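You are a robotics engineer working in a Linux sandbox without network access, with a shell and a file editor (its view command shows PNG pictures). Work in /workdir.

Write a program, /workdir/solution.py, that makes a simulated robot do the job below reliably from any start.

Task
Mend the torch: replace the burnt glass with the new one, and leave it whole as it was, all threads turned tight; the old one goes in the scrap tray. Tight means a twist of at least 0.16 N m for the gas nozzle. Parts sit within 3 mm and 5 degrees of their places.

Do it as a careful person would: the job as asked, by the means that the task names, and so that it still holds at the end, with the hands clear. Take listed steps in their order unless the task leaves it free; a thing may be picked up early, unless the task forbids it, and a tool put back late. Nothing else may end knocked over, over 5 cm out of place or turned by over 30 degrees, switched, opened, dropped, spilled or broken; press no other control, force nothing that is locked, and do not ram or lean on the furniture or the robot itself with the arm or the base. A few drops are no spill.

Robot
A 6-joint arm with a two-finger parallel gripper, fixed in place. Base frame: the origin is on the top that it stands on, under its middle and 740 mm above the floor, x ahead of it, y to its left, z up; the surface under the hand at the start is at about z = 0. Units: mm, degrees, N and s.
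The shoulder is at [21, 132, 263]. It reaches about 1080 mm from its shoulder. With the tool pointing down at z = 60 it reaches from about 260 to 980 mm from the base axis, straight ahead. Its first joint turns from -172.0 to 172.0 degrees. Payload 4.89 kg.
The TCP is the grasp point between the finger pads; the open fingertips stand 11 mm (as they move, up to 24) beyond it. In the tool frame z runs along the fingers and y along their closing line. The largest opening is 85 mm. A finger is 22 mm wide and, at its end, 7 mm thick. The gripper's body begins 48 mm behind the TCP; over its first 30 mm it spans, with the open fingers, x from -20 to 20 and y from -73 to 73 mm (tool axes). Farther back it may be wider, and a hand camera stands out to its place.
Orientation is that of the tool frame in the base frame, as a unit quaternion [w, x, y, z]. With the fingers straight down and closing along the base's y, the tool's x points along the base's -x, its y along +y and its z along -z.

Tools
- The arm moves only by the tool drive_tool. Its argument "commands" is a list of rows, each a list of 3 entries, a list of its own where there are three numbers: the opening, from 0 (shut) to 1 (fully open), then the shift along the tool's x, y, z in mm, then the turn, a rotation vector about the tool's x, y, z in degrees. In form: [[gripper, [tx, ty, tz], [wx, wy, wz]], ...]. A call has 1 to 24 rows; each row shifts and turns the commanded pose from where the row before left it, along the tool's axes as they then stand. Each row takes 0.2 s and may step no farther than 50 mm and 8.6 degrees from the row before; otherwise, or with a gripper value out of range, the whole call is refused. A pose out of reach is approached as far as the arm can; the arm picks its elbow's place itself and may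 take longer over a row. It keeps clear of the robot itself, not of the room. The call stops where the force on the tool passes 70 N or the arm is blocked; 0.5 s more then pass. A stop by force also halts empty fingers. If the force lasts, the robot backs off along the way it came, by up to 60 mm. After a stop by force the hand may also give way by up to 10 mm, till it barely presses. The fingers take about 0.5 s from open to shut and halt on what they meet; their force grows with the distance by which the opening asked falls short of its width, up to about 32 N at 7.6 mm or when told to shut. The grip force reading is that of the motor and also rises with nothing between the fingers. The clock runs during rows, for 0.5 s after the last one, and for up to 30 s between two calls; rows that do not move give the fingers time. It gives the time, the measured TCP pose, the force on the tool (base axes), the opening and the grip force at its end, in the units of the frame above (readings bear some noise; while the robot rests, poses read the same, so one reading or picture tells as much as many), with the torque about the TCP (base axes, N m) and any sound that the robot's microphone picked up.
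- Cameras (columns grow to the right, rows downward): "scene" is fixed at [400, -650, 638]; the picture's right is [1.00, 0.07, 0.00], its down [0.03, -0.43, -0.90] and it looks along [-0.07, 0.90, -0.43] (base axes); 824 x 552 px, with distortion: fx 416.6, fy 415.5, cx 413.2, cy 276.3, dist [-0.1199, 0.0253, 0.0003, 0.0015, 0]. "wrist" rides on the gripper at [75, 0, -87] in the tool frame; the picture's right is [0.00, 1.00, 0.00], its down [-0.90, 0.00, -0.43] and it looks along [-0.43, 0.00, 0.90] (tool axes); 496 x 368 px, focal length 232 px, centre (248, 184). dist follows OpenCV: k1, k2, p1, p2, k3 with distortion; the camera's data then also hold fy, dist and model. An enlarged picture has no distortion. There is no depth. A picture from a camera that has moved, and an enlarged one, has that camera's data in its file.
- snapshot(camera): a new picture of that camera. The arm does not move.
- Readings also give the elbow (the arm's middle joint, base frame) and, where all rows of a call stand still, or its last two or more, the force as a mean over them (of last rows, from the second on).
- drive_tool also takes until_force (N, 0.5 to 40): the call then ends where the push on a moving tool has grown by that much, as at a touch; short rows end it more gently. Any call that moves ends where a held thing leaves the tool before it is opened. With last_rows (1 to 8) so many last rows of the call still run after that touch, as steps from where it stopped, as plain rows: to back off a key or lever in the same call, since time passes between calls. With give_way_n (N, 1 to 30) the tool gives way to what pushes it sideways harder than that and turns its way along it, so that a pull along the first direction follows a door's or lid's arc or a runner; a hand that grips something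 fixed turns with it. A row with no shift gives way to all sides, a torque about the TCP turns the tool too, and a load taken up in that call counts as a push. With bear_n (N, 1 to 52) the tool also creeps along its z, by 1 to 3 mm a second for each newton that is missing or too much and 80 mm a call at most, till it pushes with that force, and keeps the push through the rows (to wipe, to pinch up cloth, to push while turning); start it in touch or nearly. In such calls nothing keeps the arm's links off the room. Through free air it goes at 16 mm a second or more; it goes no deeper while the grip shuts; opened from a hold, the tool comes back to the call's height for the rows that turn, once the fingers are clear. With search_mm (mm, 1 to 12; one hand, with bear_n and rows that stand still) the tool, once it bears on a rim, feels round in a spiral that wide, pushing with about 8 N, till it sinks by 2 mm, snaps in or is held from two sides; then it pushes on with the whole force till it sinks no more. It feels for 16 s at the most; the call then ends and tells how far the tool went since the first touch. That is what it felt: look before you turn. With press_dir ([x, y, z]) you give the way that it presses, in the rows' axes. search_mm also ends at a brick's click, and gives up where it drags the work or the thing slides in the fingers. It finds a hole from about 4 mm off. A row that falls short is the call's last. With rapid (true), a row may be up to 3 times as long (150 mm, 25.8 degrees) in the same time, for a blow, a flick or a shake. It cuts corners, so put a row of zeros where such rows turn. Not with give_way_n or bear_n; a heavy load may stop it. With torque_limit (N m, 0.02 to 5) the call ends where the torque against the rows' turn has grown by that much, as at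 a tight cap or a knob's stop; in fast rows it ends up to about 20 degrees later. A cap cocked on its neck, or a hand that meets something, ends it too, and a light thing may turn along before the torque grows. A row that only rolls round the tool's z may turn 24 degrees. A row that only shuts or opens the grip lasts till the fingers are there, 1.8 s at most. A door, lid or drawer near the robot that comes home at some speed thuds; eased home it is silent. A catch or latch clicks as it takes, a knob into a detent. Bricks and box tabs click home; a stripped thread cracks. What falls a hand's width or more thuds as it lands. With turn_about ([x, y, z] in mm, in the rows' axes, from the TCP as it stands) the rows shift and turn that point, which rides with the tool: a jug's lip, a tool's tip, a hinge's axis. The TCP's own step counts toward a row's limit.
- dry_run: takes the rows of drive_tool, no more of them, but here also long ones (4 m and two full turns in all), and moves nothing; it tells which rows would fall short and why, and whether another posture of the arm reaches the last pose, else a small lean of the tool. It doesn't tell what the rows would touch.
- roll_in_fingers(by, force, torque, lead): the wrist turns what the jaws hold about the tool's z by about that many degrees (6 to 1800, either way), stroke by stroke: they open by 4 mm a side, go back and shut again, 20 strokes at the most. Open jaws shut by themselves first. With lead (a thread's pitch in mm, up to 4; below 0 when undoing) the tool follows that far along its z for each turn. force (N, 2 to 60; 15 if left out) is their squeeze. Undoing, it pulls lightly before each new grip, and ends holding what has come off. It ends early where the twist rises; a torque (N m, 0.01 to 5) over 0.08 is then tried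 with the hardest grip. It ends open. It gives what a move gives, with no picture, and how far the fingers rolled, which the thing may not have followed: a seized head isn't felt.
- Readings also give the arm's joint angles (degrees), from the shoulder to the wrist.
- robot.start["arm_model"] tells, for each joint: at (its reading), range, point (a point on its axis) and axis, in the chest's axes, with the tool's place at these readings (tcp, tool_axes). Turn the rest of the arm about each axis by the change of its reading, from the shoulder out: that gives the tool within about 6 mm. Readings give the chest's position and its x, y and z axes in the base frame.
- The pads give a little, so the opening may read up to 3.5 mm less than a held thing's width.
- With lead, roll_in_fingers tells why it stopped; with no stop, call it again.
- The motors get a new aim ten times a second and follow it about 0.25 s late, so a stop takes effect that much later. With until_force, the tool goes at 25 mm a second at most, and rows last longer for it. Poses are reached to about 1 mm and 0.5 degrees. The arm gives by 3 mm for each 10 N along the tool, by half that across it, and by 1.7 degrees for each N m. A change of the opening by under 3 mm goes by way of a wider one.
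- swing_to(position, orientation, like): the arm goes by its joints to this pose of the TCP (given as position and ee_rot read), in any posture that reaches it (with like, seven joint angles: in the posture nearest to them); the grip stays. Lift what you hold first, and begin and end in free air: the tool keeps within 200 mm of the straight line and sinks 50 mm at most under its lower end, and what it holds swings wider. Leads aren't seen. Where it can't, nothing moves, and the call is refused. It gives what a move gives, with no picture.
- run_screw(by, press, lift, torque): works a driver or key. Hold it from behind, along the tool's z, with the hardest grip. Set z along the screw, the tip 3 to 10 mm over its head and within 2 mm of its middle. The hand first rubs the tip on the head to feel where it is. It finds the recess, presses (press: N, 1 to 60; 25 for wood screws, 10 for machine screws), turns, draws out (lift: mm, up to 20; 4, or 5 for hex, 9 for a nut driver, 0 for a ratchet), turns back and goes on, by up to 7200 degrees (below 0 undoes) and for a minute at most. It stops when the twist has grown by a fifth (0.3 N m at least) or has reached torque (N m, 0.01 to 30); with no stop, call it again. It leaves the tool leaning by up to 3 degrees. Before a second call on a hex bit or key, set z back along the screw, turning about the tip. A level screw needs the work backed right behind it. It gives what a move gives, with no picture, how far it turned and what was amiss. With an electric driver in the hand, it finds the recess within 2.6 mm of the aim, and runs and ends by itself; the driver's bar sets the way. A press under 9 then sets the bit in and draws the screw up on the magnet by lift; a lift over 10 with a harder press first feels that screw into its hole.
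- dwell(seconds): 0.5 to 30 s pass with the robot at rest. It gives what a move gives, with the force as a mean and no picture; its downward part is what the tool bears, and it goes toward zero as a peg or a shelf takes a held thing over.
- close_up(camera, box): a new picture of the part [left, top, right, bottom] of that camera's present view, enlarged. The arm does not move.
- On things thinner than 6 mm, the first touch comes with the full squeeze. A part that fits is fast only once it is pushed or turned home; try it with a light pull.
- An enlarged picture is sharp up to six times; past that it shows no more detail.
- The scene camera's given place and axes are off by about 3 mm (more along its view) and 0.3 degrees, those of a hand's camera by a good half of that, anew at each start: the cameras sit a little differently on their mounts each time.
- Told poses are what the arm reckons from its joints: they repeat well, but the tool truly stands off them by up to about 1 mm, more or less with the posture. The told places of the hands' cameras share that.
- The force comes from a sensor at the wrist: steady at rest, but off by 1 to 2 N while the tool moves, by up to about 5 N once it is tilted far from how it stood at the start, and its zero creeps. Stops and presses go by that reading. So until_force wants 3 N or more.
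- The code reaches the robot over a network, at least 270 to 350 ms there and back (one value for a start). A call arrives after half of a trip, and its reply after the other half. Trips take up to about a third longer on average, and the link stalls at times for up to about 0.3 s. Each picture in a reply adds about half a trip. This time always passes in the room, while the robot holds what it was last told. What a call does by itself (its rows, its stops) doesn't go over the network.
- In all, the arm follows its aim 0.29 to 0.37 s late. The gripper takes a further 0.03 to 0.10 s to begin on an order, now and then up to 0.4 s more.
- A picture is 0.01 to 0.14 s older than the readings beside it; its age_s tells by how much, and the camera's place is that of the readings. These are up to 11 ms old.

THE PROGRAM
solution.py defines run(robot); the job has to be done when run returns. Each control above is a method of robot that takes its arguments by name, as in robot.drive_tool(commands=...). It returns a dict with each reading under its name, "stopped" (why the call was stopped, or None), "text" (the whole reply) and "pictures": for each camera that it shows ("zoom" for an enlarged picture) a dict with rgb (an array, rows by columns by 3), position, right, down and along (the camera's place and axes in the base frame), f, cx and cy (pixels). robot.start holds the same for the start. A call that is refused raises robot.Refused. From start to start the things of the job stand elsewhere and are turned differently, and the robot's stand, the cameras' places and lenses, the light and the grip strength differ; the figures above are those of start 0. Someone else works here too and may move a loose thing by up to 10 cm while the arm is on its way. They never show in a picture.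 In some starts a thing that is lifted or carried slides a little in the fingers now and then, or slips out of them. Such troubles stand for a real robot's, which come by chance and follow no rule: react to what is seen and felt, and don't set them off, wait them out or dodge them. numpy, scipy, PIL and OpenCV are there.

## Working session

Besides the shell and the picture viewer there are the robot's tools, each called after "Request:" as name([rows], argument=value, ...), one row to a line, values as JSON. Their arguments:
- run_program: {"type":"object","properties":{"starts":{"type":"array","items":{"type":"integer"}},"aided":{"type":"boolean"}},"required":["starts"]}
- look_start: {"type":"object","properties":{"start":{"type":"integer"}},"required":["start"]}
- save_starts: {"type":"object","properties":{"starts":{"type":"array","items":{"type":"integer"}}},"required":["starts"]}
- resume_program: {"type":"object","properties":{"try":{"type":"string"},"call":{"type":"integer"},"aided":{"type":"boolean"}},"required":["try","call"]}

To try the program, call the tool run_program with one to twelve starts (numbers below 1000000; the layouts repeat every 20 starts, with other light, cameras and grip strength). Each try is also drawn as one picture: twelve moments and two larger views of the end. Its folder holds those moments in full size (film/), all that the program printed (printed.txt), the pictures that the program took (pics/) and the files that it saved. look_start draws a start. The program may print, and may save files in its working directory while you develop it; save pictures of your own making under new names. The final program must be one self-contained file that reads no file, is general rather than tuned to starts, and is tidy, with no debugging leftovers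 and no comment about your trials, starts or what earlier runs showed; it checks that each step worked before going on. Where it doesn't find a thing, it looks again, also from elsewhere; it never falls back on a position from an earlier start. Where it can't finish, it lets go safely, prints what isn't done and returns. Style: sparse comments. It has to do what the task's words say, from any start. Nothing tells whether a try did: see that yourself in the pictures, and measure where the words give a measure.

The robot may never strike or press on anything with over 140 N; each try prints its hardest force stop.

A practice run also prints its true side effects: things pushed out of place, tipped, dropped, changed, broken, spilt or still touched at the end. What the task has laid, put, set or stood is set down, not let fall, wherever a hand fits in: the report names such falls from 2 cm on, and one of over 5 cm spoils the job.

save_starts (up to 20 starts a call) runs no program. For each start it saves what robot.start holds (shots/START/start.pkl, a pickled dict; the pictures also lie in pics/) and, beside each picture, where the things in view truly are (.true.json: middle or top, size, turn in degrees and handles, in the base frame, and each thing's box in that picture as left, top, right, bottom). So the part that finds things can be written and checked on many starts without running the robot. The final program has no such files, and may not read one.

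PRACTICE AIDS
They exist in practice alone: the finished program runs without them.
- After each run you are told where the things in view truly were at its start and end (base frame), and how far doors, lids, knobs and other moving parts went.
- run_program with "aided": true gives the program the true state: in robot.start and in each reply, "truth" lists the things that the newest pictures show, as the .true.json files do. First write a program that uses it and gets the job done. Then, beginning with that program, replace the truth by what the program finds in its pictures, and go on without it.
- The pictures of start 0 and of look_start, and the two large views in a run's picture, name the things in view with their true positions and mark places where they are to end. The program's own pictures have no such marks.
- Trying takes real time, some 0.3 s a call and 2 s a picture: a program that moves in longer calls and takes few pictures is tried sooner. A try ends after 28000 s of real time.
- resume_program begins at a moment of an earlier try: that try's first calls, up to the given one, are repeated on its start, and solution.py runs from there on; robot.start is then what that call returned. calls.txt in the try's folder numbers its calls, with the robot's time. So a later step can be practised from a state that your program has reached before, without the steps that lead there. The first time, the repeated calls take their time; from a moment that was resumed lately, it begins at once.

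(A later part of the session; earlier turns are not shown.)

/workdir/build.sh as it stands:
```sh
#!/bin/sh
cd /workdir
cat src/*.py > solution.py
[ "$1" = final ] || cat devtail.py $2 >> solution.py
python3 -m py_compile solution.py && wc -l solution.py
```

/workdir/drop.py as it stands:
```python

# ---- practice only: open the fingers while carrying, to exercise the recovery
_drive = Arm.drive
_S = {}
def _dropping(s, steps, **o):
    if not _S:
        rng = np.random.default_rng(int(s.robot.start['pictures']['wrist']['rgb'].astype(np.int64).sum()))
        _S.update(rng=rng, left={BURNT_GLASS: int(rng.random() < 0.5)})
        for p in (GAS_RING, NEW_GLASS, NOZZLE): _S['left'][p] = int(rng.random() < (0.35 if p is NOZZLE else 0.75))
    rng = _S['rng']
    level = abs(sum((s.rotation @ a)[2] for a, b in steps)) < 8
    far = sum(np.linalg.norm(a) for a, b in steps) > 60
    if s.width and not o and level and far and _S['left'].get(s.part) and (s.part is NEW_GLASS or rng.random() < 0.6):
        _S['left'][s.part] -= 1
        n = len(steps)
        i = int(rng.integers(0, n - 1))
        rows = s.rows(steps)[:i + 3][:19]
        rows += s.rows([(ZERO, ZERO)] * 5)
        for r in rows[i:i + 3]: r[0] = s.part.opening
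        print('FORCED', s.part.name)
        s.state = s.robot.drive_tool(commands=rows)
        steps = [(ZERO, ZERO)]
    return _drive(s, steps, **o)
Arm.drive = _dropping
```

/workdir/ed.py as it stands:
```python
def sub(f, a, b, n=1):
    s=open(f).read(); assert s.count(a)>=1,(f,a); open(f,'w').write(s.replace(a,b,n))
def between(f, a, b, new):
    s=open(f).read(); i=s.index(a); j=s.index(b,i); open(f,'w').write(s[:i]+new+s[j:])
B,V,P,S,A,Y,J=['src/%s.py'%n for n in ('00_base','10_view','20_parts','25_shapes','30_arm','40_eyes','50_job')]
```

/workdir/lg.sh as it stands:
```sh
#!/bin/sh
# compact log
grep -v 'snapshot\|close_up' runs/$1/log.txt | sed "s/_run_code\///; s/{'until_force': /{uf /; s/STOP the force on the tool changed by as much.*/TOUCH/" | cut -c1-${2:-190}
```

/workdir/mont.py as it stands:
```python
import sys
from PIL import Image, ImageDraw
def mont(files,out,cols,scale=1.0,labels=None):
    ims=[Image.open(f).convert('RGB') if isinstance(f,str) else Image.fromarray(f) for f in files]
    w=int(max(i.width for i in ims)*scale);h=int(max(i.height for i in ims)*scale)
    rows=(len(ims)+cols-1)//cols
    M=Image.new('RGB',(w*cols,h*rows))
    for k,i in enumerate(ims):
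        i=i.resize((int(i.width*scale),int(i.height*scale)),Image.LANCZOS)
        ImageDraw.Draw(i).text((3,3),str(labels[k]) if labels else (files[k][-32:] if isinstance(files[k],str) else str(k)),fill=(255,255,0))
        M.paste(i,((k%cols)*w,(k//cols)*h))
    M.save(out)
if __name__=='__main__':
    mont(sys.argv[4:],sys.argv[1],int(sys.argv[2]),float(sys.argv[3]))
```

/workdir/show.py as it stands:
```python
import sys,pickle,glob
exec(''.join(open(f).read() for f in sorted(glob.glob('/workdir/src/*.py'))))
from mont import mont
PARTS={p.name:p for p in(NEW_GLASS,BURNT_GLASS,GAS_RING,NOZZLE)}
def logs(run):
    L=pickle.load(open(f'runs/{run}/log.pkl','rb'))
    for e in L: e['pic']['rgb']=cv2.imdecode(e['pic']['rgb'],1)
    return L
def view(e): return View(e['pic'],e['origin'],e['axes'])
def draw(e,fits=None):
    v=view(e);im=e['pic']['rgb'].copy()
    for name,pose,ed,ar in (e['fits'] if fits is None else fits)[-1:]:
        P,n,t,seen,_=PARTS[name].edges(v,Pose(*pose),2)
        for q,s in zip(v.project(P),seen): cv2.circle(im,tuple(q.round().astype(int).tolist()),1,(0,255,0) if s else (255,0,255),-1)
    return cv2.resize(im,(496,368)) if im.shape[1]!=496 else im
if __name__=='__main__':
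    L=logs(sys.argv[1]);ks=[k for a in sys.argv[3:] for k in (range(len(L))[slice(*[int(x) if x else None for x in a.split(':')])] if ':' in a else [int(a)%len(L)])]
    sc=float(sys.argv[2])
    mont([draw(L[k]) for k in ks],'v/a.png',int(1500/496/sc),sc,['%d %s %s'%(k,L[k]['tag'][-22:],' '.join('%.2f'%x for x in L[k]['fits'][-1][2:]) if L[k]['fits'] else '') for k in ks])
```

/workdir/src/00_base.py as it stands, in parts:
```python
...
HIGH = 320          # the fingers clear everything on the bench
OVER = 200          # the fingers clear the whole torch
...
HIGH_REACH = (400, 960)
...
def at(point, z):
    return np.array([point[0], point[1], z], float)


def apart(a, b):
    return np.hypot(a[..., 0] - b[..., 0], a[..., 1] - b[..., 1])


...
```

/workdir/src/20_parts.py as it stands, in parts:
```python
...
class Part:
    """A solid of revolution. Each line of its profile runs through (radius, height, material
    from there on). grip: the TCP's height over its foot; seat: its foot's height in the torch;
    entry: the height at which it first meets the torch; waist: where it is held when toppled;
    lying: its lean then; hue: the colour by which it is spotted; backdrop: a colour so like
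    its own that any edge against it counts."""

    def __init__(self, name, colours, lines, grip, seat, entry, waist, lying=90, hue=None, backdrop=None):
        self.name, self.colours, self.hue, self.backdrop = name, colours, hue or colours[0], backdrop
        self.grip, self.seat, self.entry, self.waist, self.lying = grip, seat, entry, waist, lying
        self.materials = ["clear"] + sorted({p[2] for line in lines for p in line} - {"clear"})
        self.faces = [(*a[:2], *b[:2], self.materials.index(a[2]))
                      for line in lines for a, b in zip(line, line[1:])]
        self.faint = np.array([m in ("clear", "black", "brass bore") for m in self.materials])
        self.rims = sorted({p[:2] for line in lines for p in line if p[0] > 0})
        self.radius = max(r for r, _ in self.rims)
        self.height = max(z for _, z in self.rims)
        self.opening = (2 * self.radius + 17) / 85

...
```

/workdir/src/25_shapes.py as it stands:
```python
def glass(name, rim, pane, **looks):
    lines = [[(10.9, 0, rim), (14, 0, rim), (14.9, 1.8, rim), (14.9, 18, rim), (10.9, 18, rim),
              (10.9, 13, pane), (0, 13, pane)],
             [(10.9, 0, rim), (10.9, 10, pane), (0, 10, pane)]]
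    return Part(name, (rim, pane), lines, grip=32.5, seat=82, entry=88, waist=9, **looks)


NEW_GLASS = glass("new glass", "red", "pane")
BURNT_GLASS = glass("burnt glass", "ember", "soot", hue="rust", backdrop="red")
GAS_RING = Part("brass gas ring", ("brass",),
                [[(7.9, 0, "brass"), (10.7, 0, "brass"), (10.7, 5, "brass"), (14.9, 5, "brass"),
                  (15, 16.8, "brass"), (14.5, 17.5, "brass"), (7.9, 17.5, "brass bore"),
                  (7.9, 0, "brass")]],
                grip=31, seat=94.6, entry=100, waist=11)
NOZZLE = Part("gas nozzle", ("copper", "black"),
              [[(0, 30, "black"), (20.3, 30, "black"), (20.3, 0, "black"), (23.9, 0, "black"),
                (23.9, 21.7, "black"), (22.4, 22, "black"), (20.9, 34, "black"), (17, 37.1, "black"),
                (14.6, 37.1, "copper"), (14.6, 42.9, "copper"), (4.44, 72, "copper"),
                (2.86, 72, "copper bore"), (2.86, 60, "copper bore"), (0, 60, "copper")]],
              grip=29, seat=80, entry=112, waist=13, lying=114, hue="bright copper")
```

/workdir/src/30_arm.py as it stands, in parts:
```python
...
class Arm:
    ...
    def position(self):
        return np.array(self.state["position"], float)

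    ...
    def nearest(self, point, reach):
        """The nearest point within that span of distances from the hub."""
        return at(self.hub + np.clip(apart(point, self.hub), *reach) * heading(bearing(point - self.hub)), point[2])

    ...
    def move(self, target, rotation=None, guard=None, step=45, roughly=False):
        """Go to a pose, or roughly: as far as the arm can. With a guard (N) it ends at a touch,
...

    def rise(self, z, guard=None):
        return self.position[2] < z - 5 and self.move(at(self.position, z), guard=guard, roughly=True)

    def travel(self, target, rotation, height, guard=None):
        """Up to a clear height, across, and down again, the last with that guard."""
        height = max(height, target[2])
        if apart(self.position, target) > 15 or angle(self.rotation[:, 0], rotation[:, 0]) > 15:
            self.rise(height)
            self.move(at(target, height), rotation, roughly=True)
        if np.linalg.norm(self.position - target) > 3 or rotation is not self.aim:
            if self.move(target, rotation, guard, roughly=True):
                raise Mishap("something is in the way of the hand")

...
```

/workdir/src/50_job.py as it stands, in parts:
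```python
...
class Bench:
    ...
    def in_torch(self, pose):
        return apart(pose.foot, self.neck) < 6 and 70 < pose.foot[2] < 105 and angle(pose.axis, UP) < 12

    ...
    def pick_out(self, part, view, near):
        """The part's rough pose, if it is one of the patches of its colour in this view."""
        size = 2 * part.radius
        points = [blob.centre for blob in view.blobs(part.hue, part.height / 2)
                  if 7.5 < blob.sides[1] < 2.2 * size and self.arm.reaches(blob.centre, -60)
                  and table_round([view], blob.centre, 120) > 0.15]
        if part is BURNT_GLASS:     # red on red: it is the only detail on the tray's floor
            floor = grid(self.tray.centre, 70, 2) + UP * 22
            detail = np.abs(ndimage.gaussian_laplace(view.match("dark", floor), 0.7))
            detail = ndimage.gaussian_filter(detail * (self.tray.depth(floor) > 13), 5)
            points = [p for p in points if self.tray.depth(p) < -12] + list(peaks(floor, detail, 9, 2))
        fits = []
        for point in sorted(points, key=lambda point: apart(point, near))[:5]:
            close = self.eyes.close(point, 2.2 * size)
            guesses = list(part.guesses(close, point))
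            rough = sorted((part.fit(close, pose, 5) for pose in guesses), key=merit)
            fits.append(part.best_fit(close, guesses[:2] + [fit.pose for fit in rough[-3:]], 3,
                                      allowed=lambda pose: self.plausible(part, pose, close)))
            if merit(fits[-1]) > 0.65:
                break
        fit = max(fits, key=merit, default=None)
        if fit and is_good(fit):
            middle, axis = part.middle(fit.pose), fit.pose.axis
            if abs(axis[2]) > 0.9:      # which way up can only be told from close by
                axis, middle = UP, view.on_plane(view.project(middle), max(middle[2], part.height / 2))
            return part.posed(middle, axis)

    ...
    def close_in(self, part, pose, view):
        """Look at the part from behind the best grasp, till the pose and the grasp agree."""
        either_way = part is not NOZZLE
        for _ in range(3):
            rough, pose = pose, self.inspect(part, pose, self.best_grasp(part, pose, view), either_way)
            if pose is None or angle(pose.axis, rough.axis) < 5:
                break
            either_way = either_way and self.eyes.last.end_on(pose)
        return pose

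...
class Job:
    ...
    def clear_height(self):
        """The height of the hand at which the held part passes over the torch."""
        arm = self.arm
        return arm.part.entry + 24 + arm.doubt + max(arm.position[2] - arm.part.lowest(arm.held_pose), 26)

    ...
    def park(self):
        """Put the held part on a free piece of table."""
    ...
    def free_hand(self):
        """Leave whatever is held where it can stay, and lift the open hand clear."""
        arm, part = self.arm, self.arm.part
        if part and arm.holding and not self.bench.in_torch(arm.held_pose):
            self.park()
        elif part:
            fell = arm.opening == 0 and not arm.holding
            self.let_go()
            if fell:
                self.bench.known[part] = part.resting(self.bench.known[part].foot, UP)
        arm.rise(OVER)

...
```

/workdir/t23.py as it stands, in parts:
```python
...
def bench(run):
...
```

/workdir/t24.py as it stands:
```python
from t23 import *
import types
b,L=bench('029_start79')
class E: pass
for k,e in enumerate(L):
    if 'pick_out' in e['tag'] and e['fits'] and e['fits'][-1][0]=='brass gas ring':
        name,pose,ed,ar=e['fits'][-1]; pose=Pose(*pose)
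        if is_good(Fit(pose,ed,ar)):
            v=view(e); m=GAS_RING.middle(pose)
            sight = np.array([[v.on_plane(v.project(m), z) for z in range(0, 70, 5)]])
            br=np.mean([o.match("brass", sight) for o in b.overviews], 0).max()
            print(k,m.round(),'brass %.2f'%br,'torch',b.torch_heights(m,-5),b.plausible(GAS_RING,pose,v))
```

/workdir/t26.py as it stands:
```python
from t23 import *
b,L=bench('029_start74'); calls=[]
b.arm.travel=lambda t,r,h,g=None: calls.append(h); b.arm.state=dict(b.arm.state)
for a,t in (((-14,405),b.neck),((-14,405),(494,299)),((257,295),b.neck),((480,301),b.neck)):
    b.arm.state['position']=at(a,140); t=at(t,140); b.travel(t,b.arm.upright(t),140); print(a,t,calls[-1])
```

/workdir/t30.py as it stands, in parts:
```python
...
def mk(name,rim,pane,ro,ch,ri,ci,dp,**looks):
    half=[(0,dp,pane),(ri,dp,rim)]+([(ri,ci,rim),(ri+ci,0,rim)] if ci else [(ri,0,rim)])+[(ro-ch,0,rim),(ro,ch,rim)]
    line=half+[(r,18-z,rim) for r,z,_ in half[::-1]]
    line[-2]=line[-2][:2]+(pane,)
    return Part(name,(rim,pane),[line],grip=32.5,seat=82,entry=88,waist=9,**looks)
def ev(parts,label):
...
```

```bash
cd /workdir && cat > e2.py <<'EOF'
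from ed import *
between(A,'    def rise(self','    def travel','''    def rise(self, z, guard=None):
        """Straight up. Close to the base the arm lacks the room for that, and ends farther out."""
        top = at(self.position, z)
        if z == HIGH and apart(top, self.hub) < HIGH_REACH[0]:
            self.rise(OVER)
            top = self.nearest(top, HIGH_REACH)
        return self.position[2] < z - 5 and self.move(top, guard=guard, roughly=True)

''')
between(P,'    lines = [[(10.9, 0, rim)','    return Part(name','''    lines = [[(0, 5, pane), (10.9, 5, rim), (10.9, 0, rim), (14, 0, rim), (14.9, 1.8, rim),
              (14.9, 18, rim), (10.9, 18, rim), (10.9, 13, pane), (0, 13, pane)]]
''')
sub(J,'''            if abs(axis[2]) > 0.9:      # which way up can only be told from close by
''','''            if part in (NEW_GLASS, BURNT_GLASS) and axis[2] < 0:    # their ends are alike
                axis = -axis
            if abs(axis[2]) > 0.9:      # which way up can only be told from close by
''')
sub(J,'either_way = part is not NOZZLE','either_way = part is GAS_RING')
sub(J,'''        if part and arm.holding and not self.bench.in_torch(arm.held_pose):
            self.park()
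''','''        loose = part and arm.holding and not self.bench.in_torch(arm.held_pose)
        if loose and not arm.rise(self.clear_height(), guard=10):
            self.park()
''')
EOF
python3 e2.py && grep -n "lines" src/20_parts.py
```

```text
Traceback (most recent call last):
  File "/workdir/e2.py", line 11, in <module>
    between(P,'    lines = [[(10.9, 0, rim)','    return Part(name','''    lines = [[(0, 5, pane), (10.9, 5, rim), (10.9, 0, rim), (14, 0, rim), (14.9, 1.8, rim),
    ~~~~~~~^^^^^^^^^^^^^^^^^^^^^^^^^^^^^^^^^^^^^^^^^^^^^^^^^^^^^^^^^^^^^^^^^^^^^^^^^^^^^^^^^^^^^^^^^^^^^^^^^^^^^^^^^^^^^^^^^^^^^^^^^^^^^^^^^^^^^^^^^^^^^^^^^^^^^^^
  File "/workdir/ed.py", line 4, in between
    s=open(f).read(); i=s.index(a); j=s.index(b,i); open(f,'w').write(s[:i]+new+s[j:])
                        ~~~~~~~^^^
ValueError: substring not found
```

```bash
cd /workdir && python3 - <<'EOF'
s=open('e2.py').read()
i=s.index("between(A,"); j=s.index("between(P,")
open('e2.py','w').write(s[:i]+s[j:].replace("between(P,","between(S,"))
EOF
python3 e2.py && cat src/25_shapes.py | head -10 && sed -n '/def rise/,/def travel/p' src/30_arm.py && sed -n '/def free_hand/,/def attempt/p' src/50_job.py
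```

```text
def glass(name, rim, pane, **looks):
    lines = [[(0, 5, pane), (10.9, 5, rim), (10.9, 0, rim), (14, 0, rim), (14.9, 1.8, rim),
              (14.9, 18, rim), (10.9, 18, rim), (10.9, 13, pane), (0, 13, pane)]]
    return Part(name, (rim, pane), lines, grip=32.5, seat=82, entry=88, waist=9, **looks)


NEW_GLASS = glass("new glass", "red", "pane")
BURNT_GLASS = glass("burnt glass", "ember", "soot", hue="rust", backdrop="red")
GAS_RING = Part("brass gas ring", ("brass",),
                [[(7.9, 0, "brass"), (10.7, 0, "brass"), (10.7, 5, "brass"), (14.9, 5, "brass"),
    def rise(self, z, guard=None):
        """Straight up. Close to the base the arm lacks the room for that, and ends farther out."""
        top = at(self.position, z)
        if z == HIGH and apart(top, self.hub) < HIGH_REACH[0]:
            self.rise(OVER)
            top = self.nearest(top, HIGH_REACH)
        return self.position[2] < z - 5 and self.move(top, guard=guard, roughly=True)

    def travel(self, target, rotation, height, guard=None):
    def free_hand(self):
        """Leave whatever is held where it can stay, and lift the open hand clear."""
        arm, part = self.arm, self.arm.part
        loose = part and arm.holding and not self.bench.in_torch(arm.held_pose)
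        if loose and not arm.rise(self.clear_height(), guard=10):
            self.park()
        elif part:
            fell = arm.opening == 0 and not arm.holding
            self.let_go()
            if fell:
                self.bench.known[part] = part.resting(self.bench.known[part].foot, UP)
        arm.rise(OVER)

    def attempt(self, name, step):
```

```bash
cd /workdir && cat > e3.py <<'EOF'
from ed import *
sub(P,'''    """A solid of revolution. Each line of its profile runs through (radius, height, material
    from there on). grip: the TCP's height over its foot; seat: its foot's height in the torch;
    entry: the height at which it first meets the torch; waist: where it is held when toppled;
    lying: its lean then; hue: the colour by which it is spotted; backdrop: a colour so like
    its own that any edge against it counts."""
''','''    """A solid of revolution.

    profile: its section, as corners (radius, height, material from there on)
    grip: the TCP's height over its foot; waist: where it is held when toppled
    seat: its foot's height in the torch; entry: the height at which it first meets the torch
    lying: its lean when toppled; hue: the colour by which it is spotted
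    backdrop: a colour so like its own that any edge against it counts
    """
''')
sub(P,'name, colours, lines, grip','name, colours, profile, grip')
sub(P,'''        self.materials = ["clear"] + sorted({p[2] for line in lines for p in line} - {"clear"})
        self.faces = [(*a[:2], *b[:2], self.materials.index(a[2]))
                      for line in lines for a, b in zip(line, line[1:])]
''','''        self.materials = ["clear"] + sorted({p[2] for p in profile})
        self.faces = [(*a[:2], *b[:2], self.materials.index(a[2])) for a, b in zip(profile, profile[1:])]
''')
sub(P,'for line in lines for p in line if p[0] > 0','for p in profile if p[0] > 0')
open(S,'w').write('''def glass(name, rim, pane, **looks):
    profile = [(0, 5, pane), (10.9, 5, rim), (10.9, 0, rim), (14, 0, rim), (14.9, 1.8, rim),
               (14.9, 18, rim), (10.9, 18, rim), (10.9, 13, pane), (0, 13, pane)]
    return Part(name, (rim, pane), profile, grip=32.5, seat=82, entry=88, waist=9, **looks)


NEW_GLASS = glass("new glass", "red", "pane")
BURNT_GLASS = glass("burnt glass", "ember", "soot", hue="rust", backdrop="red")
GAS_RING = Part("brass gas ring", ("brass",),
                [(7.9, 0, "brass"), (10.7, 0, "brass"), (10.7, 5, "brass"), (14.9, 5, "brass"),
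                 (15, 16.8, "brass"), (14.5, 17.5, "brass"), (7.9, 17.5, "brass bore"), (7.9, 0, "brass")],
                grip=31, seat=94.6, entry=100, waist=11)
NOZZLE = Part("gas nozzle", ("copper", "black"),
              [(0, 30, "black"), (20.3, 30, "black"), (20.3, 0, "black"), (23.9, 0, "black"),
               (23.9, 21.7, "black"), (22.4, 22, "black"), (20.9, 34, "black"), (17, 37.1, "black"),
               (14.6, 37.1, "copper"), (14.6, 42.9, "copper"), (4.44, 72, "copper"),
               (2.86, 72, "copper bore"), (2.86, 60, "copper bore"), (0, 60, "copper")],
              grip=29, seat=80, entry=112, waist=13, lying=114, hue="bright copper")


''')
EOF
python3 e3.py && ./build.sh dev drop.py && python3 t26.py && python3 t24.py | tail -2
```

```text
1434 solution.py
(-14, 405) [370. 155. 140.] 140
(-14, 405) [494. 299. 140.] 320
(257, 295) [370. 155. 140.] 140
(480, 301) [370. 155. 140.] 140
250 [ 244. -443.   17.] brass 1.00 torch 62 False
251 [ 246. -482.   11.] brass 1.00 torch 62 False
```

Request:
run_program(starts=[81,78,88,89,90,91,92,93,94,95,96,97], aided=true)

```text
start 81: the program ran to its end; ended at 548 s after 248 calls; force stops 0; side effects: none; picture: runs/031_start81/film.png
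truly, at the start (base frame, mm): new glass middle [367.0, 184.0, 9.0], turned -123.0 degrees; gas nozzle middle [470.0, 205.0, 116.0], turned 0.0 degrees; scrap top [786.0, 230.0, 4.0], turned -27.0 degrees; leaflet middle [410.0, 539.0, 133.0], turned -11.0 degrees; swab carton middle [-20.0, 590.0, 23.0], turned 7.0 degrees
truly, at the end (base frame, mm): gas nozzle middle [470.0, 205.0, 116.0], turned 25.0 degrees; burnt glass middle [786.0, 230.0, 13.0], turned -3.0 degrees; scrap top [786.0, 230.0, 4.0], turned -27.0 degrees; leaflet middle [410.0, 539.0, 133.0], turned -11.0 degrees; scrap tray middle [786.0, 230.0, 13.0], turned -27.0 degrees
FORCED brass gas ring
While taking off the gas ring: the brass gas ring slipped out of the fingers.
FORCED new glass
While fitting the new glass: the new glass slipped out of the fingers.
The torch is mended.
calls 248 pics 65 real 995

start 78: the program ran to its end; ended at 624 s after 278 calls; force stops 0; side effects: none; picture: runs/031_start78/film.png
truly, at the start (base frame, mm): new glass middle [505.0, 80.0, 9.0], turned -111.0 degrees; gas nozzle middle [570.0, 205.0, 116.0], turned 0.0 degrees; scrap top [915.0, 294.0, 4.0], turned 7.0 degrees
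truly, at the end (base frame, mm): gas nozzle middle [570.0, 205.0, 116.0], turned 159.0 degrees; burnt glass middle [903.0, 289.0, 13.0], turned 2.0 degrees; scrap top [915.0, 294.0, 4.0], turned 7.0 degrees; leaflet middle [569.0, 514.0, 133.0], turned 1.0 degrees
FORCED gas nozzle
While taking off the gas nozzle: the gas nozzle slipped out of the fingers.
FORCED new glass
While fitting the new glass: the new glass slipped out of the fingers.
The torch is mended.
calls 278 pics 71 real 1107

start 88: the program ran to its end; ended at 681 s after 315 calls; force stops 0; side effects: none; picture: runs/031_start88/film.png
truly, at the start (base frame, mm): new glass middle [438.0, 397.0, 9.0], turned 56.0 degrees; gas nozzle middle [570.0, 255.0, 116.0], turned 0.0 degrees; scrap top [901.0, 369.0, 4.0], turned 30.0 degrees
truly, at the end (base frame, mm): gas nozzle middle [570.0, 255.0, 116.0], turned 78.0 degrees; burnt glass middle [891.0, 366.0, 19.0], turned 15.0 degrees; scrap top [901.0, 369.0, 4.0], turned 30.0 degrees; leaflet middle [581.0, 606.0, 133.0], turned -7.0 degrees
FORCED gas nozzle
While taking off the gas nozzle: the gas nozzle slipped out of the fingers.
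FORCED brass gas ring
While taking off the gas ring: the brass gas ring slipped out of the fingers.
FORCED burnt glass
While putting the burnt glass in the scrap tray: the burnt glass slipped out of the fingers.
FORCED new glass
While fitting the new glass: the new glass slipped out of the fingers.
The torch is mended.
calls 315 pics 83 real 1206

start 89: the program ran to its end; ended at 592 s after 277 calls; force stops 0; side effects: none; picture: runs/031_start89/film.png
truly, at the start (base frame, mm): new glass middle [508.0, 60.0, 9.0], turned 119.0 degrees; gas nozzle middle [420.0, 255.0, 116.0], turned 0.0 degrees; scrap top [723.0, 338.0, 4.0], turned -6.0 degrees
truly, at the end (base frame, mm): gas nozzle middle [420.0, 255.0, 116.0], turned 32.0 degrees; burnt glass middle [711.0, 334.0, 19.0], turned -163.0 degrees; scrap top [723.0, 338.0, 4.0], turned -6.0 degrees; leaflet middle [344.0, 536.0, 133.0], turned -11.0 degrees; scrap tray middle [723.0, 338.0, 13.0], turned -6.0 degrees
FORCED burnt glass
While putting the burnt glass in the scrap tray: the burnt glass slipped out of the fingers.
FORCED new glass
While fitting the new glass: the new glass slipped out of the fingers.
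The torch is mended.
calls 277 pics 69 real 1170

start 90: the program ran to its end; ended at 546 s after 250 calls; force stops 0; side effects: none; picture: runs/031_start90/film.png
truly, at the start (base frame, mm): new glass middle [406.0, 332.0, 9.0], turned -40.0 degrees; gas nozzle middle [520.0, 255.0, 116.0], turned 0.0 degrees; scrap top [843.0, 253.0, 4.0], turned 31.0 degrees; leaflet middle [522.0, 493.0, 133.0], turned 2.0 degrees
truly, at the end (base frame, mm): gas nozzle middle [520.0, 255.0, 116.0], turned 32.0 degrees; burnt glass middle [841.0, 253.0, 13.0], turned -6.0 degrees; scrap top [843.0, 253.0, 4.0], turned 31.0 degrees; leaflet middle [522.0, 493.0, 133.0], turned 2.0 degrees; scrap tray middle [843.0, 253.0, 13.0], turned 31.0 degrees
FORCED brass gas ring
While taking off the gas ring: the brass gas ring slipped out of the fingers.
FORCED new glass
While fitting the new glass: the new glass slipped out of the fingers.
The torch is mended.
calls 250 pics 64 real 966

start 91: the program ran to its end; ended at 1232 s after 574 calls; force stops 0; side effects: none; picture: runs/031_start91/film.png
truly, at the start (base frame, mm): new glass middle [884.0, -181.0, 9.0], turned 162.0 degrees; gas nozzle middle [630.0, -255.0, 116.0], turned 180.0 degrees; scrap top [321.0, -288.0, 4.0], turned -179.0 degrees
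truly, at the end (base frame, mm): new glass middle [630.0, -255.0, 91.0], turned 25.0 degrees; brass gas ring middle [684.0, -189.0, 13.0], turned -2.0 degrees; gas nozzle middle [630.0, -400.0, 36.0], turned -160.0 degrees; burnt glass middle [325.0, -280.0, 19.0], turned -159.0 degrees; scrap top [322.0, -288.0, 4.0], turned -179.0 degrees
FORCED burnt glass
While putting the burnt glass in the scrap tray: the burnt glass slipped out of the fingers.
FORCED new glass
While fitting the new glass: the new glass slipped out of the fingers.
While fitting the new glass: the new glass slipped out of the fingers.
While fitting the new glass: the new glass isn't between the fingers.
FORCED brass gas ring
While fitting the gas ring: the brass gas ring slipped out of the fingers.
While fitting the gas ring: the brass gas ring slipped out of the fingers.
Gave up fitting the gas ring: the brass gas ring is nowhere to be seen.
Not done: fitting the gas ring; screwing the gas nozzle tight.
calls 574 pics 240 real 1688

start 92: the program ran to its end; ended at 610 s after 272 calls; force stops 0; side effects: none; picture: runs/031_start92/film.png
truly, at the start (base frame, mm): new glass middle [549.0, 399.0, 9.0], turned -83.0 degrees; gas nozzle middle [570.0, 255.0, 116.0], turned 0.0 degrees; scrap top [865.0, 406.0, 4.0], turned -17.0 degrees
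truly, at the end (base frame, mm): gas nozzle middle [570.0, 255.0, 116.0], turned 28.0 degrees; burnt glass middle [855.0, 402.0, 13.0], turned 5.0 degrees; scrap top [865.0, 406.0, 4.0], turned -17.0 degrees; leaflet middle [513.0, 576.0, 133.0], turned -1.0 degrees
While taking off the gas nozzle: the gas nozzle slipped in the fingers.
While taking off the gas nozzle: the gas nozzle slipped in the fingers.
FORCED burnt glass
While putting the burnt glass in the scrap tray: the burnt glass slipped out of the fingers.
FORCED new glass
While fitting the new glass: the new glass slipped out of the fingers.
The torch is mended.
calls 272 pics 72 real 1164

start 93: the program ran to its end; ended at 543 s after 250 calls; force stops 0; side effects: lh glass on the floor; picture: runs/031_start93/film.png
truly, at the start (base frame, mm): new glass middle [428.0, -300.0, 9.0], turned 128.0 degrees; gas nozzle middle [583.0, -223.0, 116.0], turned -45.0 degrees; scrap top [794.0, -413.0, 4.0], turned -47.0 degrees; leaflet middle [661.0, 14.0, 133.0], turned -39.0 degrees
truly, at the end (base frame, mm): new glass middle [-8.0, -572.0, -725.0], turned -25.0 degrees; brass gas ring middle [423.0, -168.0, 9.0], turned -30.0 degrees; gas nozzle middle [513.0, -358.0, 36.0], turned -36.0 degrees; burnt glass middle [793.0, -412.0, 13.0], turned -41.0 degrees; scrap top [794.0, -413.0, 4.0], turned -47.0 degrees; leaflet middle [661.0, 14.0, 133.0], turned -39.0 degrees; swab carton middle [509.0, 396.0, 23.0], turned -38.0 degrees
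FORCED brass gas ring
While taking off the gas ring: the brass gas ring slipped out of the fingers.
While taking off the gas ring: the brass gas ring isn't between the fingers.
FORCED burnt glass
While putting the burnt glass in the scrap tray: the burnt glass slipped out of the fingers.
FORCED new glass
While fitting the new glass: the new glass slipped out of the fingers.
Gave up fitting the new glass: the new glass is nowhere to be seen.
Not done: fitting the new glass; fitting the gas ring; screwing the gas nozzle tight.
calls 250 pics 71 real 941

start 94: the program ran to its end; ended at 744 s after 343 calls; force stops 1, the hardest at 105 N; side effects: none; picture: runs/031_start94/film.png
truly, at the start (base frame, mm): new glass middle [257.0, 295.0, 9.0], turned -49.0 degrees; gas nozzle middle [370.0, 155.0, 116.0], turned 0.0 degrees; scrap top [660.0, 85.0, 4.0], turned -31.0 degrees; scrap tray middle [660.0, 85.0, 13.0], turned -31.0 degrees
truly, at the end (base frame, mm): gas nozzle middle [370.0, 155.0, 116.0], turned 57.0 degrees; burnt glass middle [659.0, 85.0, 13.0], turned -9.0 degrees; scrap top [660.0, 85.0, 4.0], turned -31.0 degrees; scrap tray middle [660.0, 85.0, 13.0], turned -31.0 degrees; leaflet middle [455.0, 518.0, 133.0], turned 12.0 degrees
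FORCED gas nozzle
While taking off the gas nozzle: the gas nozzle slipped out of the fingers.
FORCED new glass
While fitting the new glass: the new glass slipped out of the fingers.
FORCED brass gas ring
While fitting the gas ring: the brass gas ring slipped out of the fingers.
The torch is mended.
calls 343 pics 94 real 1294

start 95: the program ran to its end; ended at 460 s after 276 calls; force stops 0; side effects: lh glass is still touched; picture: runs/031_start95/film.png
truly, at the start (base frame, mm): new glass middle [278.0, -259.0, 9.0], turned 49.0 degrees; gas nozzle middle [255.0, -570.0, 116.0], turned -90.0 degrees; scrap top [278.0, -924.0, 4.0], turned -91.0 degrees; swab carton middle [640.0, -80.0, 23.0], turned -83.0 degrees; leaflet middle [480.0, -515.0, 133.0], turned -95.0 degrees
truly, at the end (base frame, mm): new glass middle [5.0, -488.0, 130.0], turned 166.0 degrees; brass gas ring middle [186.0, -420.0, 9.0], turned -113.0 degrees; gas nozzle middle [111.0, -571.0, 36.0], turned -76.0 degrees; burnt glass middle [276.0, -925.0, 13.0], turned -92.0 degrees; scrap top [278.0, -924.0, 4.0], turned -91.0 degrees
FORCED new glass
While fitting the new glass: the new glass slipped out of the fingers.
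While fitting the new glass: the hand can't get there.
While fitting the new glass: the hand can't get there.
While fitting the new glass: the hand can't get there.
While fitting the new glass: the hand can't get there.
While fitting the new glass: the hand can't get there.
While fitting the new glass: the hand can't get there.
While fitting the new glass: the hand can't get there.
Gave up fitting the new glass: it went wrong too often.
Not done: fitting the new glass; fitting the gas ring; screwing the gas nozzle tight.
calls 276 pics 63 real 897

start 96: the program ran to its end; ended at 861 s after 399 calls; force stops 0; side effects: none; picture: runs/031_start96/film.png
truly, at the start (base frame, mm): new glass middle [305.0, 173.0, 12.0], turned -173.0 degrees; gas nozzle middle [520.0, 105.0, 116.0], turned 0.0 degrees; scrap top [796.0, 250.0, 4.0], turned -6.0 degrees; leaflet middle [593.0, 464.0, 133.0], turned -9.0 degrees; swab carton middle [30.0, 490.0, 23.0], turned 7.0 degrees
truly, at the end (base frame, mm): gas nozzle middle [520.0, 105.0, 116.0], turned 54.0 degrees; burnt glass middle [794.0, 250.0, 13.0], turned -6.0 degrees; scrap top [796.0, 250.0, 4.0], turned -6.0 degrees; leaflet middle [593.0, 464.0, 133.0], turned -9.0 degrees; scrap tray middle [796.0, 250.0, 13.0], turned -6.0 degrees
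While taking off the gas nozzle: the gas nozzle slipped in the fingers.
While taking off the gas ring: the brass gas ring slipped out of the fingers.
FORCED burnt glass
While putting the burnt glass in the scrap tray: the burnt glass slipped out of the fingers.
FORCED new glass
While fitting the new glass: the new glass slipped out of the fingers.
While screwing the gas nozzle tight: the gas nozzle slipped out of the fingers.
While screwing the gas nozzle tight: the gas nozzle slipped in the fingers.
While screwing the gas nozzle tight: the gas nozzle slipped out of the fingers.
The torch is mended.
calls 399 pics 102 real 1322

start 97: the program ran to its end; ended at 810 s after 358 calls; force stops 0; side effects: none; picture: runs/031_start97/film.png
truly, at the start (base frame, mm): new glass middle [471.0, 27.0, 9.0], turned 104.0 degrees; gas nozzle middle [520.0, 205.0, 116.0], turned 0.0 degrees; scrap top [823.0, 260.0, 4.0], turned 3.0 degrees; leaflet middle [542.0, 501.0, 133.0], turned 0.0 degrees; swab carton middle [30.0, 590.0, 23.0], turned 7.0 degrees
truly, at the end (base frame, mm): gas nozzle middle [520.0, 205.0, 116.0], turned 25.0 degrees; burnt glass middle [823.0, 260.0, 13.0], turned -3.0 degrees; scrap top [823.0, 260.0, 4.0], turned 3.0 degrees; leaflet middle [544.0, 508.0, 133.0], turned -1.0 degrees; scrap tray middle [823.0, 260.0, 13.0], turned 3.0 degrees
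FORCED brass gas ring
While taking off the gas ring: the brass gas ring slipped out of the fingers.
While taking off the gas ring: a finger met something beside the brass gas ring.
FORCED burnt glass
While putting the burnt glass in the scrap tray: the burnt glass slipped out of the fingers.
FORCED new glass
While fitting the new glass: the new glass slipped out of the fingers.
The torch is mended.
calls 358 pics 94 real 1338
```

```bash
cd /workdir && ./lg.sh 031_start94 230 | grep -B14 -A8 'passed its limit' | cut -c1-200; echo; ./lg.sh 031_start95 330 | grep -m1 -B12 -A5 'out of reach' | cut -c1-330
```

```text
42 98.9 take/pick/unscrew/roll 15 {'torque_limit': 0.9} [369.8, 154.8, 111.0] j7 -159.9 F [1.4, -4.0, 0.5] Tz -0.04 w 47.9  
43 100.4 take/pick/unscrew/move 5 {uf 6} [369.8, 154.7, 111.0] j7 -160.1 F [0.5, -1.1, 0.1] Tz -0.03 w 47.9 {'stopped in row 3': "the force on the tool changed by as much as was asked; the commanded p
44 102.0 pick/unscrew/regrip/grip 2  [369.3, 155.7, 111.2] j7 -160.0 F [0.4, -0.3, 0.4] Tz -0.01 w 64.4  
45 106.0 pick/unscrew/regrip/roll 15  [369.2, 155.7, 110.9] j7 159.8 F [-0.5, -0.4, 0.3] Tz 0.0 w 64.4  
46 108.4 unscrew/regrip/close_on/grip 2  [369.8, 154.9, 111.0] j7 159.8 F [1.2, -3.1, 0.2] Tz 0.01 w 47.9  
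47 112.6 take/pick/unscrew/roll 15 {'torque_limit': 0.9} [369.7, 154.7, 112.2] j7 -159.9 F [1.6, -2.9, 0.3] Tz -0.04 w 47.9  
48 114.2 take/pick/unscrew/move 5 {uf 6} [369.7, 154.7, 112.3] j7 -160.1 F [0.3, -0.6, -0.4] Tz 0.01 w 47.9 {'stopped in row 3': "the force on the tool changed by as much as was asked; the commanded p
49 115.8 pick/unscrew/regrip/grip 2  [369.6, 155.8, 112.3] j7 -159.9 F [-0.2, -0.6, -0.3] Tz 0.01 w 64.4  
50 119.9 pick/unscrew/regrip/roll 15  [369.6, 155.7, 112.0] j7 160.0 F [-0.2, 0.0, 0.2] Tz 0.01 w 64.4  
51 122.2 unscrew/regrip/close_on/grip 2  [369.7, 154.9, 112.5] j7 159.9 F [1.1, -3.5, 0.2] Tz -0.01 w 46.8  
52 126.2 take/pick/unscrew/roll 15 {'torque_limit': 0.9} [369.7, 155.3, 113.9] j7 -159.7 F [1.0, -3.1, 0.1] Tz 0.01 w 46.8  
53 128.3 take/pick/unscrew/move 5 {uf 6} [369.5, 155.4, 121.5] j7 -160.2 F [0.3, -0.2, -1.1] Tz -0.02 w 46.8  
54 130.4 take_off/take/pick/move 1 {uf 10} [368.9, 155.3, 150.2] j7 -159.8 F [0.0, -0.2, -1.3] Tz 0.01 w 46.8  
55 132.0 travel/travel/rise/move 2  [369.1, 155.3, 164.6] j7 -159.8 F [-0.3, 0.3, -1.4] Tz -0.02 w 46.8  
56 133.7 carry/travel/travel/move 8  [373.4, 197.0, 161.2] j7 -149.8 F [2.2, 9.8, -2.7] Tz 0.03 w 45.9 {'stopped in row 4': 'the force on the tool passed its limit at 105 N (the readings are from afte
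57 135.7 carry/travel/travel/move 1  [372.9, 195.1, 161.8] j7 -150.0 F [0.1, -0.3, 0.3] Tz 0.03 w 0.0  
58 137.6 attempt/free_hand/let_go/grip 2  [372.3, 195.9, 161.3] j7 -149.8 F [-1.5, 3.8, -0.1] Tz -0.07 w 66.1  
59 139.0 attempt/free_hand/rise/move 2  [372.7, 194.6, 199.9] j7 -150.5 F [0.1, -0.4, 0.0] Tz 0.0 w 64.7  
60 140.8 find/look_from/rise/move 4  [399.6, 211.4, 320.3] j7 -149.0 F [-0.3, 0.0, 0.3] Tz -0.01 w 64.7  
61 145.9 take/find/look_from/move 20  [399.7, 211.3, 320.1] j7 0.6 F [-0.3, 0.0, -0.2] Tz -0.01 w 64.7  
    fit 19 gas nozzle [369.34 155.13 120.53] lean 0.1 e 0.87 a 0.72 ([370.0, 155.0, 120.0], 0)
64 150.8 take/find/look_from/move 2  [417.7, 178.6, 320.3] j7 -0.1 F [-0.2, 0.4, 0.4] Tz 0.0 w 64.7  
    fit 21 gas nozzle [369.42 154.83 120.98] lean 0.1 e 0.75 a 0.62 ([370.0, 155.0, 120.0], 0)

134 dry every row is in reach
135 294.1 inspect/travel/travel/move 12  [297.1, -402.2, 200.1] j7 82.0 F [0.6, 0.7, 0.4] Tz 0.01 w 46.8  
136 299.6 inspect/travel/travel/move 3 {uf 10} [296.8, -402.6, 86.4] j7 81.7 F [0.7, 0.5, 0.6] Tz 0.01 w 46.8  
    fit 40 new glass [ 296.08 -401.91   18.69] lean 89.5 e 0.72 a 0.89 ([296.0, -402.0, 19.0], 90)
138 301.8 fit_in/take/pick/move 2  [296.9, -402.7, 76.5] j7 81.7 F [0.4, 0.7, 0.3] Tz 0.02 w 46.8  
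139 304.6 fit_in/take/pick/move 9 {uf 6} [295.4, -402.4, 31.8] j7 82.1 F [0.9, 0.1, -0.2] Tz 0.02 w 46.8  
    fit 41 new glass [ 295.86 -402.13   19.44] lean 89.7 e 0.88 a 0.95 ([296.0, -402.0, 19.0], 90)
141 307.0 take/pick/close_on/grip 2  [295.5, -402.5, 32.2] j7 82.1 F [0.6, -0.3, 0.0] Tz 0.02 w 29.2  
142 308.5 fit_in/take/pick/move 1 {uf 10} [295.4, -402.4, 44.3] j7 81.4 F [0.0, 0.2, -0.5] Tz 0.0 w 29.2  
    fit 42 new glass [ 294.62 -402.69   29.11] lean 89.4 e 0.76 a 0.98 ([297.0, -402.0, 31.0], 90)
144 311.4 travel/travel/rise/move 5  [295.7, -401.9, 142.6] j7 82.1 F [0.1, 0.7, -0.7] Tz 0.0 w 29.2  
145 314.8 carry/travel/travel/move 12  [5.0, -490.1, 142.5] j7 -29.9 F [1.1, 0.2, -0.1] Tz 0.0 w 29.2  
146 316.2 fit_in/take/right/move 9  [5.3, -490.2, 142.6] j7 -27.8 F [1.5, 1.1, -1.3] Tz 0.05 w 29.2 {'out of reach, approached as far as the arm can': "row 2 (row 2: the arm would meet the robot's body; short by 0.0 mm and 7.0 degrees)"} 
147 317.4 take/right/set_down/move 8  [5.3, -490.2, 142.7] j7 -27.8 F [1.2, 0.7, -0.8] Tz 0.04 w 29.2 {'out of reach, approached as far as the arm can': "row 1 (row 1: the arm would meet the robot's body; short by 12.0 mm and 7.0 degrees)"} 
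148 318.6 take/right/set_down/move 8  [5.3, -490.2, 142.7] j7 -27.8 F [1.2, 0.9, -0.8] Tz 0.04 w 29.2 {'out of reach, approached as far as the arm can': "row 1 (row 1: the arm would meet the robot's body; short by 12.0 mm and 7.0 degrees)"} 
149 319.7 take/right/set_down/move 8  [5.3, -490.2, 142.7] j7 -27.8 F [1.4, 0.8, -0.7] Tz 0.03 w 29.2 {'out of reach, approached as far as the arm can': "row 1 (row 1: the arm would meet the robot's body; short by 12.0 mm and 7.0 degrees)"} 
150 320.9 take/right/set_down/move 8  [5.3, -490.2, 142.7] j7 -27.8 F [1.0, 0.9, -1.0] Tz 0.03 w 29.2 {'out of reach, approached as far as the arm can': "row 1 (row 1: the arm would meet the robot's body; short by 12.0 mm and 7.0 degrees)"} 
151 322.1 take/right/set_down/move 8  [5.3, -490.2, 142.7] j7 -27.8 F [1.1, 0.6, -0.8] Tz 0.03 w 29.2 {'out of reach, approached as far as the arm can': "row 1 (row 1: the arm would meet the robot's body; short by 12.0 mm and 7.0 degrees)"} 
```

```bash
cd /workdir && ./lg.sh 031_start91 200 | grep -n '684.0, -189' | head -40 | cut -c1-150
```

```text
385:    fit 156 brass gas ring [ 684.65 -188.97    9.56] lean 47.4 e 0.93 a 0.96 ([684.0, -189.0, 13.0], 48)
389:    fit 157 brass gas ring [ 683.85 -189.06   13.02] lean 48.1 e 0.81 a 0.19 ([684.0, -189.0, 13.0], 48)
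390:    fit 157 brass gas ring [ 683.86 -185.73   16.74] lean 137.6 e 0.62 a 0.18 ([684.0, -189.0, 13.0], 48)
393:    fit 159 brass gas ring [ 685.06 -189.37    8.86] lean 47.2 e 0.95 a 0.97 ([684.0, -189.0, 13.0], 48)
397:    fit 160 brass gas ring [ 683.83 -189.02   12.73] lean 48.1 e 0.84 a 0.33 ([684.0, -189.0, 13.0], 48)
398:    fit 160 brass gas ring [ 683.89 -185.91   15.19] lean 133.0 e 0.53 a 0.35 ([684.0, -189.0, 13.0], 48)
401:    fit 162 brass gas ring [ 684.68 -189.13    9.17] lean 47.3 e 0.95 a 0.97 ([684.0, -189.0, 13.0], 48)
405:    fit 163 brass gas ring [ 683.99 -189.06   12.81] lean 48.1 e 0.78 a 0.18 ([684.0, -189.0, 13.0], 48)
406:    fit 163 brass gas ring [ 683.98 -185.7    16.59] lean 137.7 e 0.58 a 0.18 ([684.0, -189.0, 13.0], 48)
409:    fit 166 brass gas ring [ 475.65 -259.11    8.75] lean 0.0 e 0.00 a 0.00 ([684.0, -189.0, 13.0], 48)
410:    fit 167 brass gas ring [ 437.91 -258.71    8.75] lean 0.0 e 0.00 a 0.00 ([684.0, -189.0, 13.0], 48)
411:    fit 168 brass gas ring [ 686.21 -189.06   10.25] lean 47.9 e 0.90 a 0.96 ([684.0, -189.0, 13.0], 48)
413:    fit 170 brass gas ring [ 685.12 -188.97    9.34] lean 47.3 e 0.96 a 0.97 ([684.0, -189.0, 13.0], 48)
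417:    fit 171 brass gas ring [ 683.93 -189.16   13.  ] lean 48.0 e 0.78 a 0.18 ([684.0, -189.0, 13.0], 48)
418:    fit 171 brass gas ring [ 683.93 -185.88   16.65] lean 137.7 e 0.59 a 0.18 ([684.0, -189.0, 13.0], 48)
421:    fit 173 brass gas ring [ 684.74 -189.67    9.17] lean 47.5 e 0.94 a 0.97 ([684.0, -189.0, 13.0], 48)
425:    fit 174 brass gas ring [ 683.77 -189.26   13.03] lean 47.9 e 0.84 a 0.33 ([684.0, -189.0, 13.0], 48)
426:    fit 174 brass gas ring [ 683.88 -186.07   15.64] lean 132.4 e 0.54 a 0.36 ([684.0, -189.0, 13.0], 48)
429:    fit 176 brass gas ring [ 460.04 -518.87   14.44] lean 84.6 e 0.35 a 0.25 ([684.0, -189.0, 13.0], 48)
430:    fit 177 brass gas ring [ 447.25 -511.45   19.1 ] lean 95.2 e 0.37 a 0.11 ([684.0, -189.0, 13.0], 48)
431:    fit 178 brass gas ring [ 619.66 -520.87   18.79] lean 94.0 e 0.58 a 0.27 ([684.0, -189.0, 13.0], 48)
432:    fit 179 brass gas ring [ 623.02 -522.51    8.6 ] lean 97.7 e 0.38 a 0.26 ([684.0, -189.0, 13.0], 48)
433:    fit 180 brass gas ring [ 419.76 -793.59   21.7 ] lean 83.0 e 0.19 a 1.00 ([684.0, -189.0, 13.0], 48)
435:    fit 182 brass gas ring [ 685.2  -188.41   10.32] lean 115.6 e 0.55 a 0.95 ([684.0, -189.0, 13.0], 48)
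436:    fit 183 brass gas ring [ 461.64 -257.78    8.75] lean 0.0 e 0.00 a 0.00 ([684.0, -189.0, 13.0], 48)
437:    fit 184 brass gas ring [ 426.73 -257.27    8.75] lean 0.0 e 0.00 a 0.00 ([684.0, -189.0, 13.0], 48)
438:    fit 185 brass gas ring [ 604.98 -550.77   13.03] lean 119.6 e 0.27 a 0.42 ([684.0, -189.0, 13.0], 48)
439:    fit 186 brass gas ring [ 448.31 -543.44   14.81] lean 92.2 e 0.49 a 0.28 ([684.0, -189.0, 13.0], 48)
441:    fit 188 brass gas ring [ 685.44 -189.19    9.12] lean 47.3 e 0.95 a 0.97 ([684.0, -189.0, 13.0], 48)
445:    fit 189 brass gas ring [ 684.   -188.91   12.93] lean 48.1 e 0.84 a 0.18 ([684.0, -189.0, 13.0], 48)
446:    fit 189 brass gas ring [ 684.02 -185.58   16.72] lean 137.9 e 0.63 a 0.18 ([684.0, -189.0, 13.0], 48)
449:    fit 191 brass gas ring [ 684.7  -189.08    9.32] lean 47.3 e 0.95 a 0.97 ([684.0, -189.0, 13.0], 48)
453:    fit 192 brass gas ring [ 683.89 -189.     13.03] lean 48.1 e 0.84 a 0.19 ([684.0, -189.0, 13.0], 48)
454:    fit 192 brass gas ring [ 683.92 -185.64   16.85] lean 137.9 e 0.64 a 0.18 ([684.0, -189.0, 13.0], 48)
457:    fit 194 brass gas ring [ 474.57 -264.45    8.75] lean 0.0 e 0.00 a 0.00 ([684.0, -189.0, 13.0], 48)
458:    fit 195 brass gas ring [ 437.09 -264.2     8.75] lean 0.0 e 0.00 a 0.00 ([684.0, -189.0, 13.0], 48)
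459:    fit 196 brass gas ring [ 649.68 -223.22   11.5 ] lean 83.1 e 0.57 a 0.22 ([684.0, -189.0, 13.0], 48)
460:    fit 197 brass gas ring [ 686.16 -189.62   10.02] lean 47.7 e 0.85 a 0.89 ([684.0, -189.0, 13.0], 48)
462:    fit 199 brass gas ring [ 684.92 -189.25    8.88] lean 47.3 e 0.95 a 0.97 ([684.0, -189.0, 13.0], 48)
466:    fit 200 brass gas ring [ 683.84 -188.86   13.03] lean 48.1 e 0.81 a 0.18 ([684.0, -189.0, 13.0], 48)
```

```bash
cd /workdir && python3 show.py 031_start91 1 156 157 160; ./lg.sh 031_start95 260 | awk '$1>=152' | grep -v '^ ' | cut -c1-200 | sed -n '1,14p'
```

```text
152 323.3 take/right/set_down/move 8  [5.3, -490.2, 142.7] j7 -27.8 F [0.8, 1.2, -0.7] Tz 0.04 w 29.2 {'out of reach, approached as far as the arm can': "row 1 (row 1: the arm would meet the robot's b
153 324.5 carry/travel/travel/move 9  [5.3, -490.2, 142.7] j7 -27.8 F [1.1, 1.0, -0.8] Tz 0.04 w 29.2 {'out of reach, approached as far as the arm can': "row 1 (row 1: the arm would meet the robot's b
154 325.7 carry/travel/travel/move 9  [5.3, -490.2, 142.7] j7 -27.8 F [0.9, 0.9, -1.0] Tz 0.03 w 29.2 {'out of reach, approached as far as the arm can': "row 1 (row 1: the arm would meet the robot's b
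157 328.2 free_hand/park/set_down/move 10  [5.3, -490.2, 142.7] j7 -27.8 F [1.0, 1.3, -0.8] Tz 0.03 w 29.2 {'out of reach, approached as far as the arm can': "row 1 (row 1: the arm would meet the robo
158 329.4 free_hand/park/set_down/move 10  [5.3, -490.2, 142.7] j7 -27.8 F [1.1, 1.2, -0.4] Tz 0.03 w 29.2 {'out of reach, approached as far as the arm can': "row 1 (row 1: the arm would meet the robo
159 330.5 free_hand/park/set_down/move 10  [5.3, -490.2, 142.7] j7 -27.8 F [1.0, 1.3, -0.7] Tz 0.04 w 29.2 {'out of reach, approached as far as the arm can': "row 1 (row 1: the arm would meet the robo
160 331.7 free_hand/park/set_down/move 10  [5.3, -490.2, 142.7] j7 -27.8 F [1.1, 1.4, -0.7] Tz 0.03 w 29.2 {'out of reach, approached as far as the arm can': "row 1 (row 1: the arm would meet the robo
161 332.9 free_hand/park/set_down/move 10  [5.3, -490.2, 142.7] j7 -27.8 F [1.0, 1.6, -0.7] Tz 0.03 w 29.2 {'out of reach, approached as far as the arm can': "row 1 (row 1: the arm would meet the robo
162 334.0 free_hand/park/set_down/move 10  [5.3, -490.2, 142.7] j7 -27.8 F [1.1, 1.7, -0.8] Tz 0.04 w 29.2 {'out of reach, approached as far as the arm can': "row 1 (row 1: the arm would meet the robo
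163 335.2 carry/travel/travel/move 9  [5.3, -490.2, 142.7] j7 -27.8 F [0.9, 1.6, -0.7] Tz 0.03 w 29.2 {'out of reach, approached as far as the arm can': "row 1 (row 1: the arm would meet the robot's b
164 336.4 carry/travel/travel/move 9  [5.3, -490.2, 142.7] j7 -27.8 F [0.9, 1.8, -0.6] Tz 0.03 w 29.2 {'out of reach, approached as far as the arm can': "row 1 (row 1: the arm would meet the robot's b
167 339.0 free_hand/park/set_down/move 10  [5.3, -490.2, 142.7] j7 -27.8 F [1.3, 1.8, -0.7] Tz 0.04 w 29.2 {'out of reach, approached as far as the arm can': "row 1 (row 1: the arm would meet the robo
168 340.2 free_hand/park/set_down/move 10  [5.3, -490.2, 142.7] j7 -27.8 F [1.2, 1.8, -0.5] Tz 0.04 w 29.2 {'out of reach, approached as far as the arm can': "row 1 (row 1: the arm would meet the robo
169 341.3 free_hand/park/set_down/move 10  [5.3, -490.2, 142.7] j7 -27.8 F [1.2, 2.0, -0.4] Tz 0.03 w 29.2 {'out of reach, approached as far as the arm can': "row 1 (row 1: the arm would meet the robo
```

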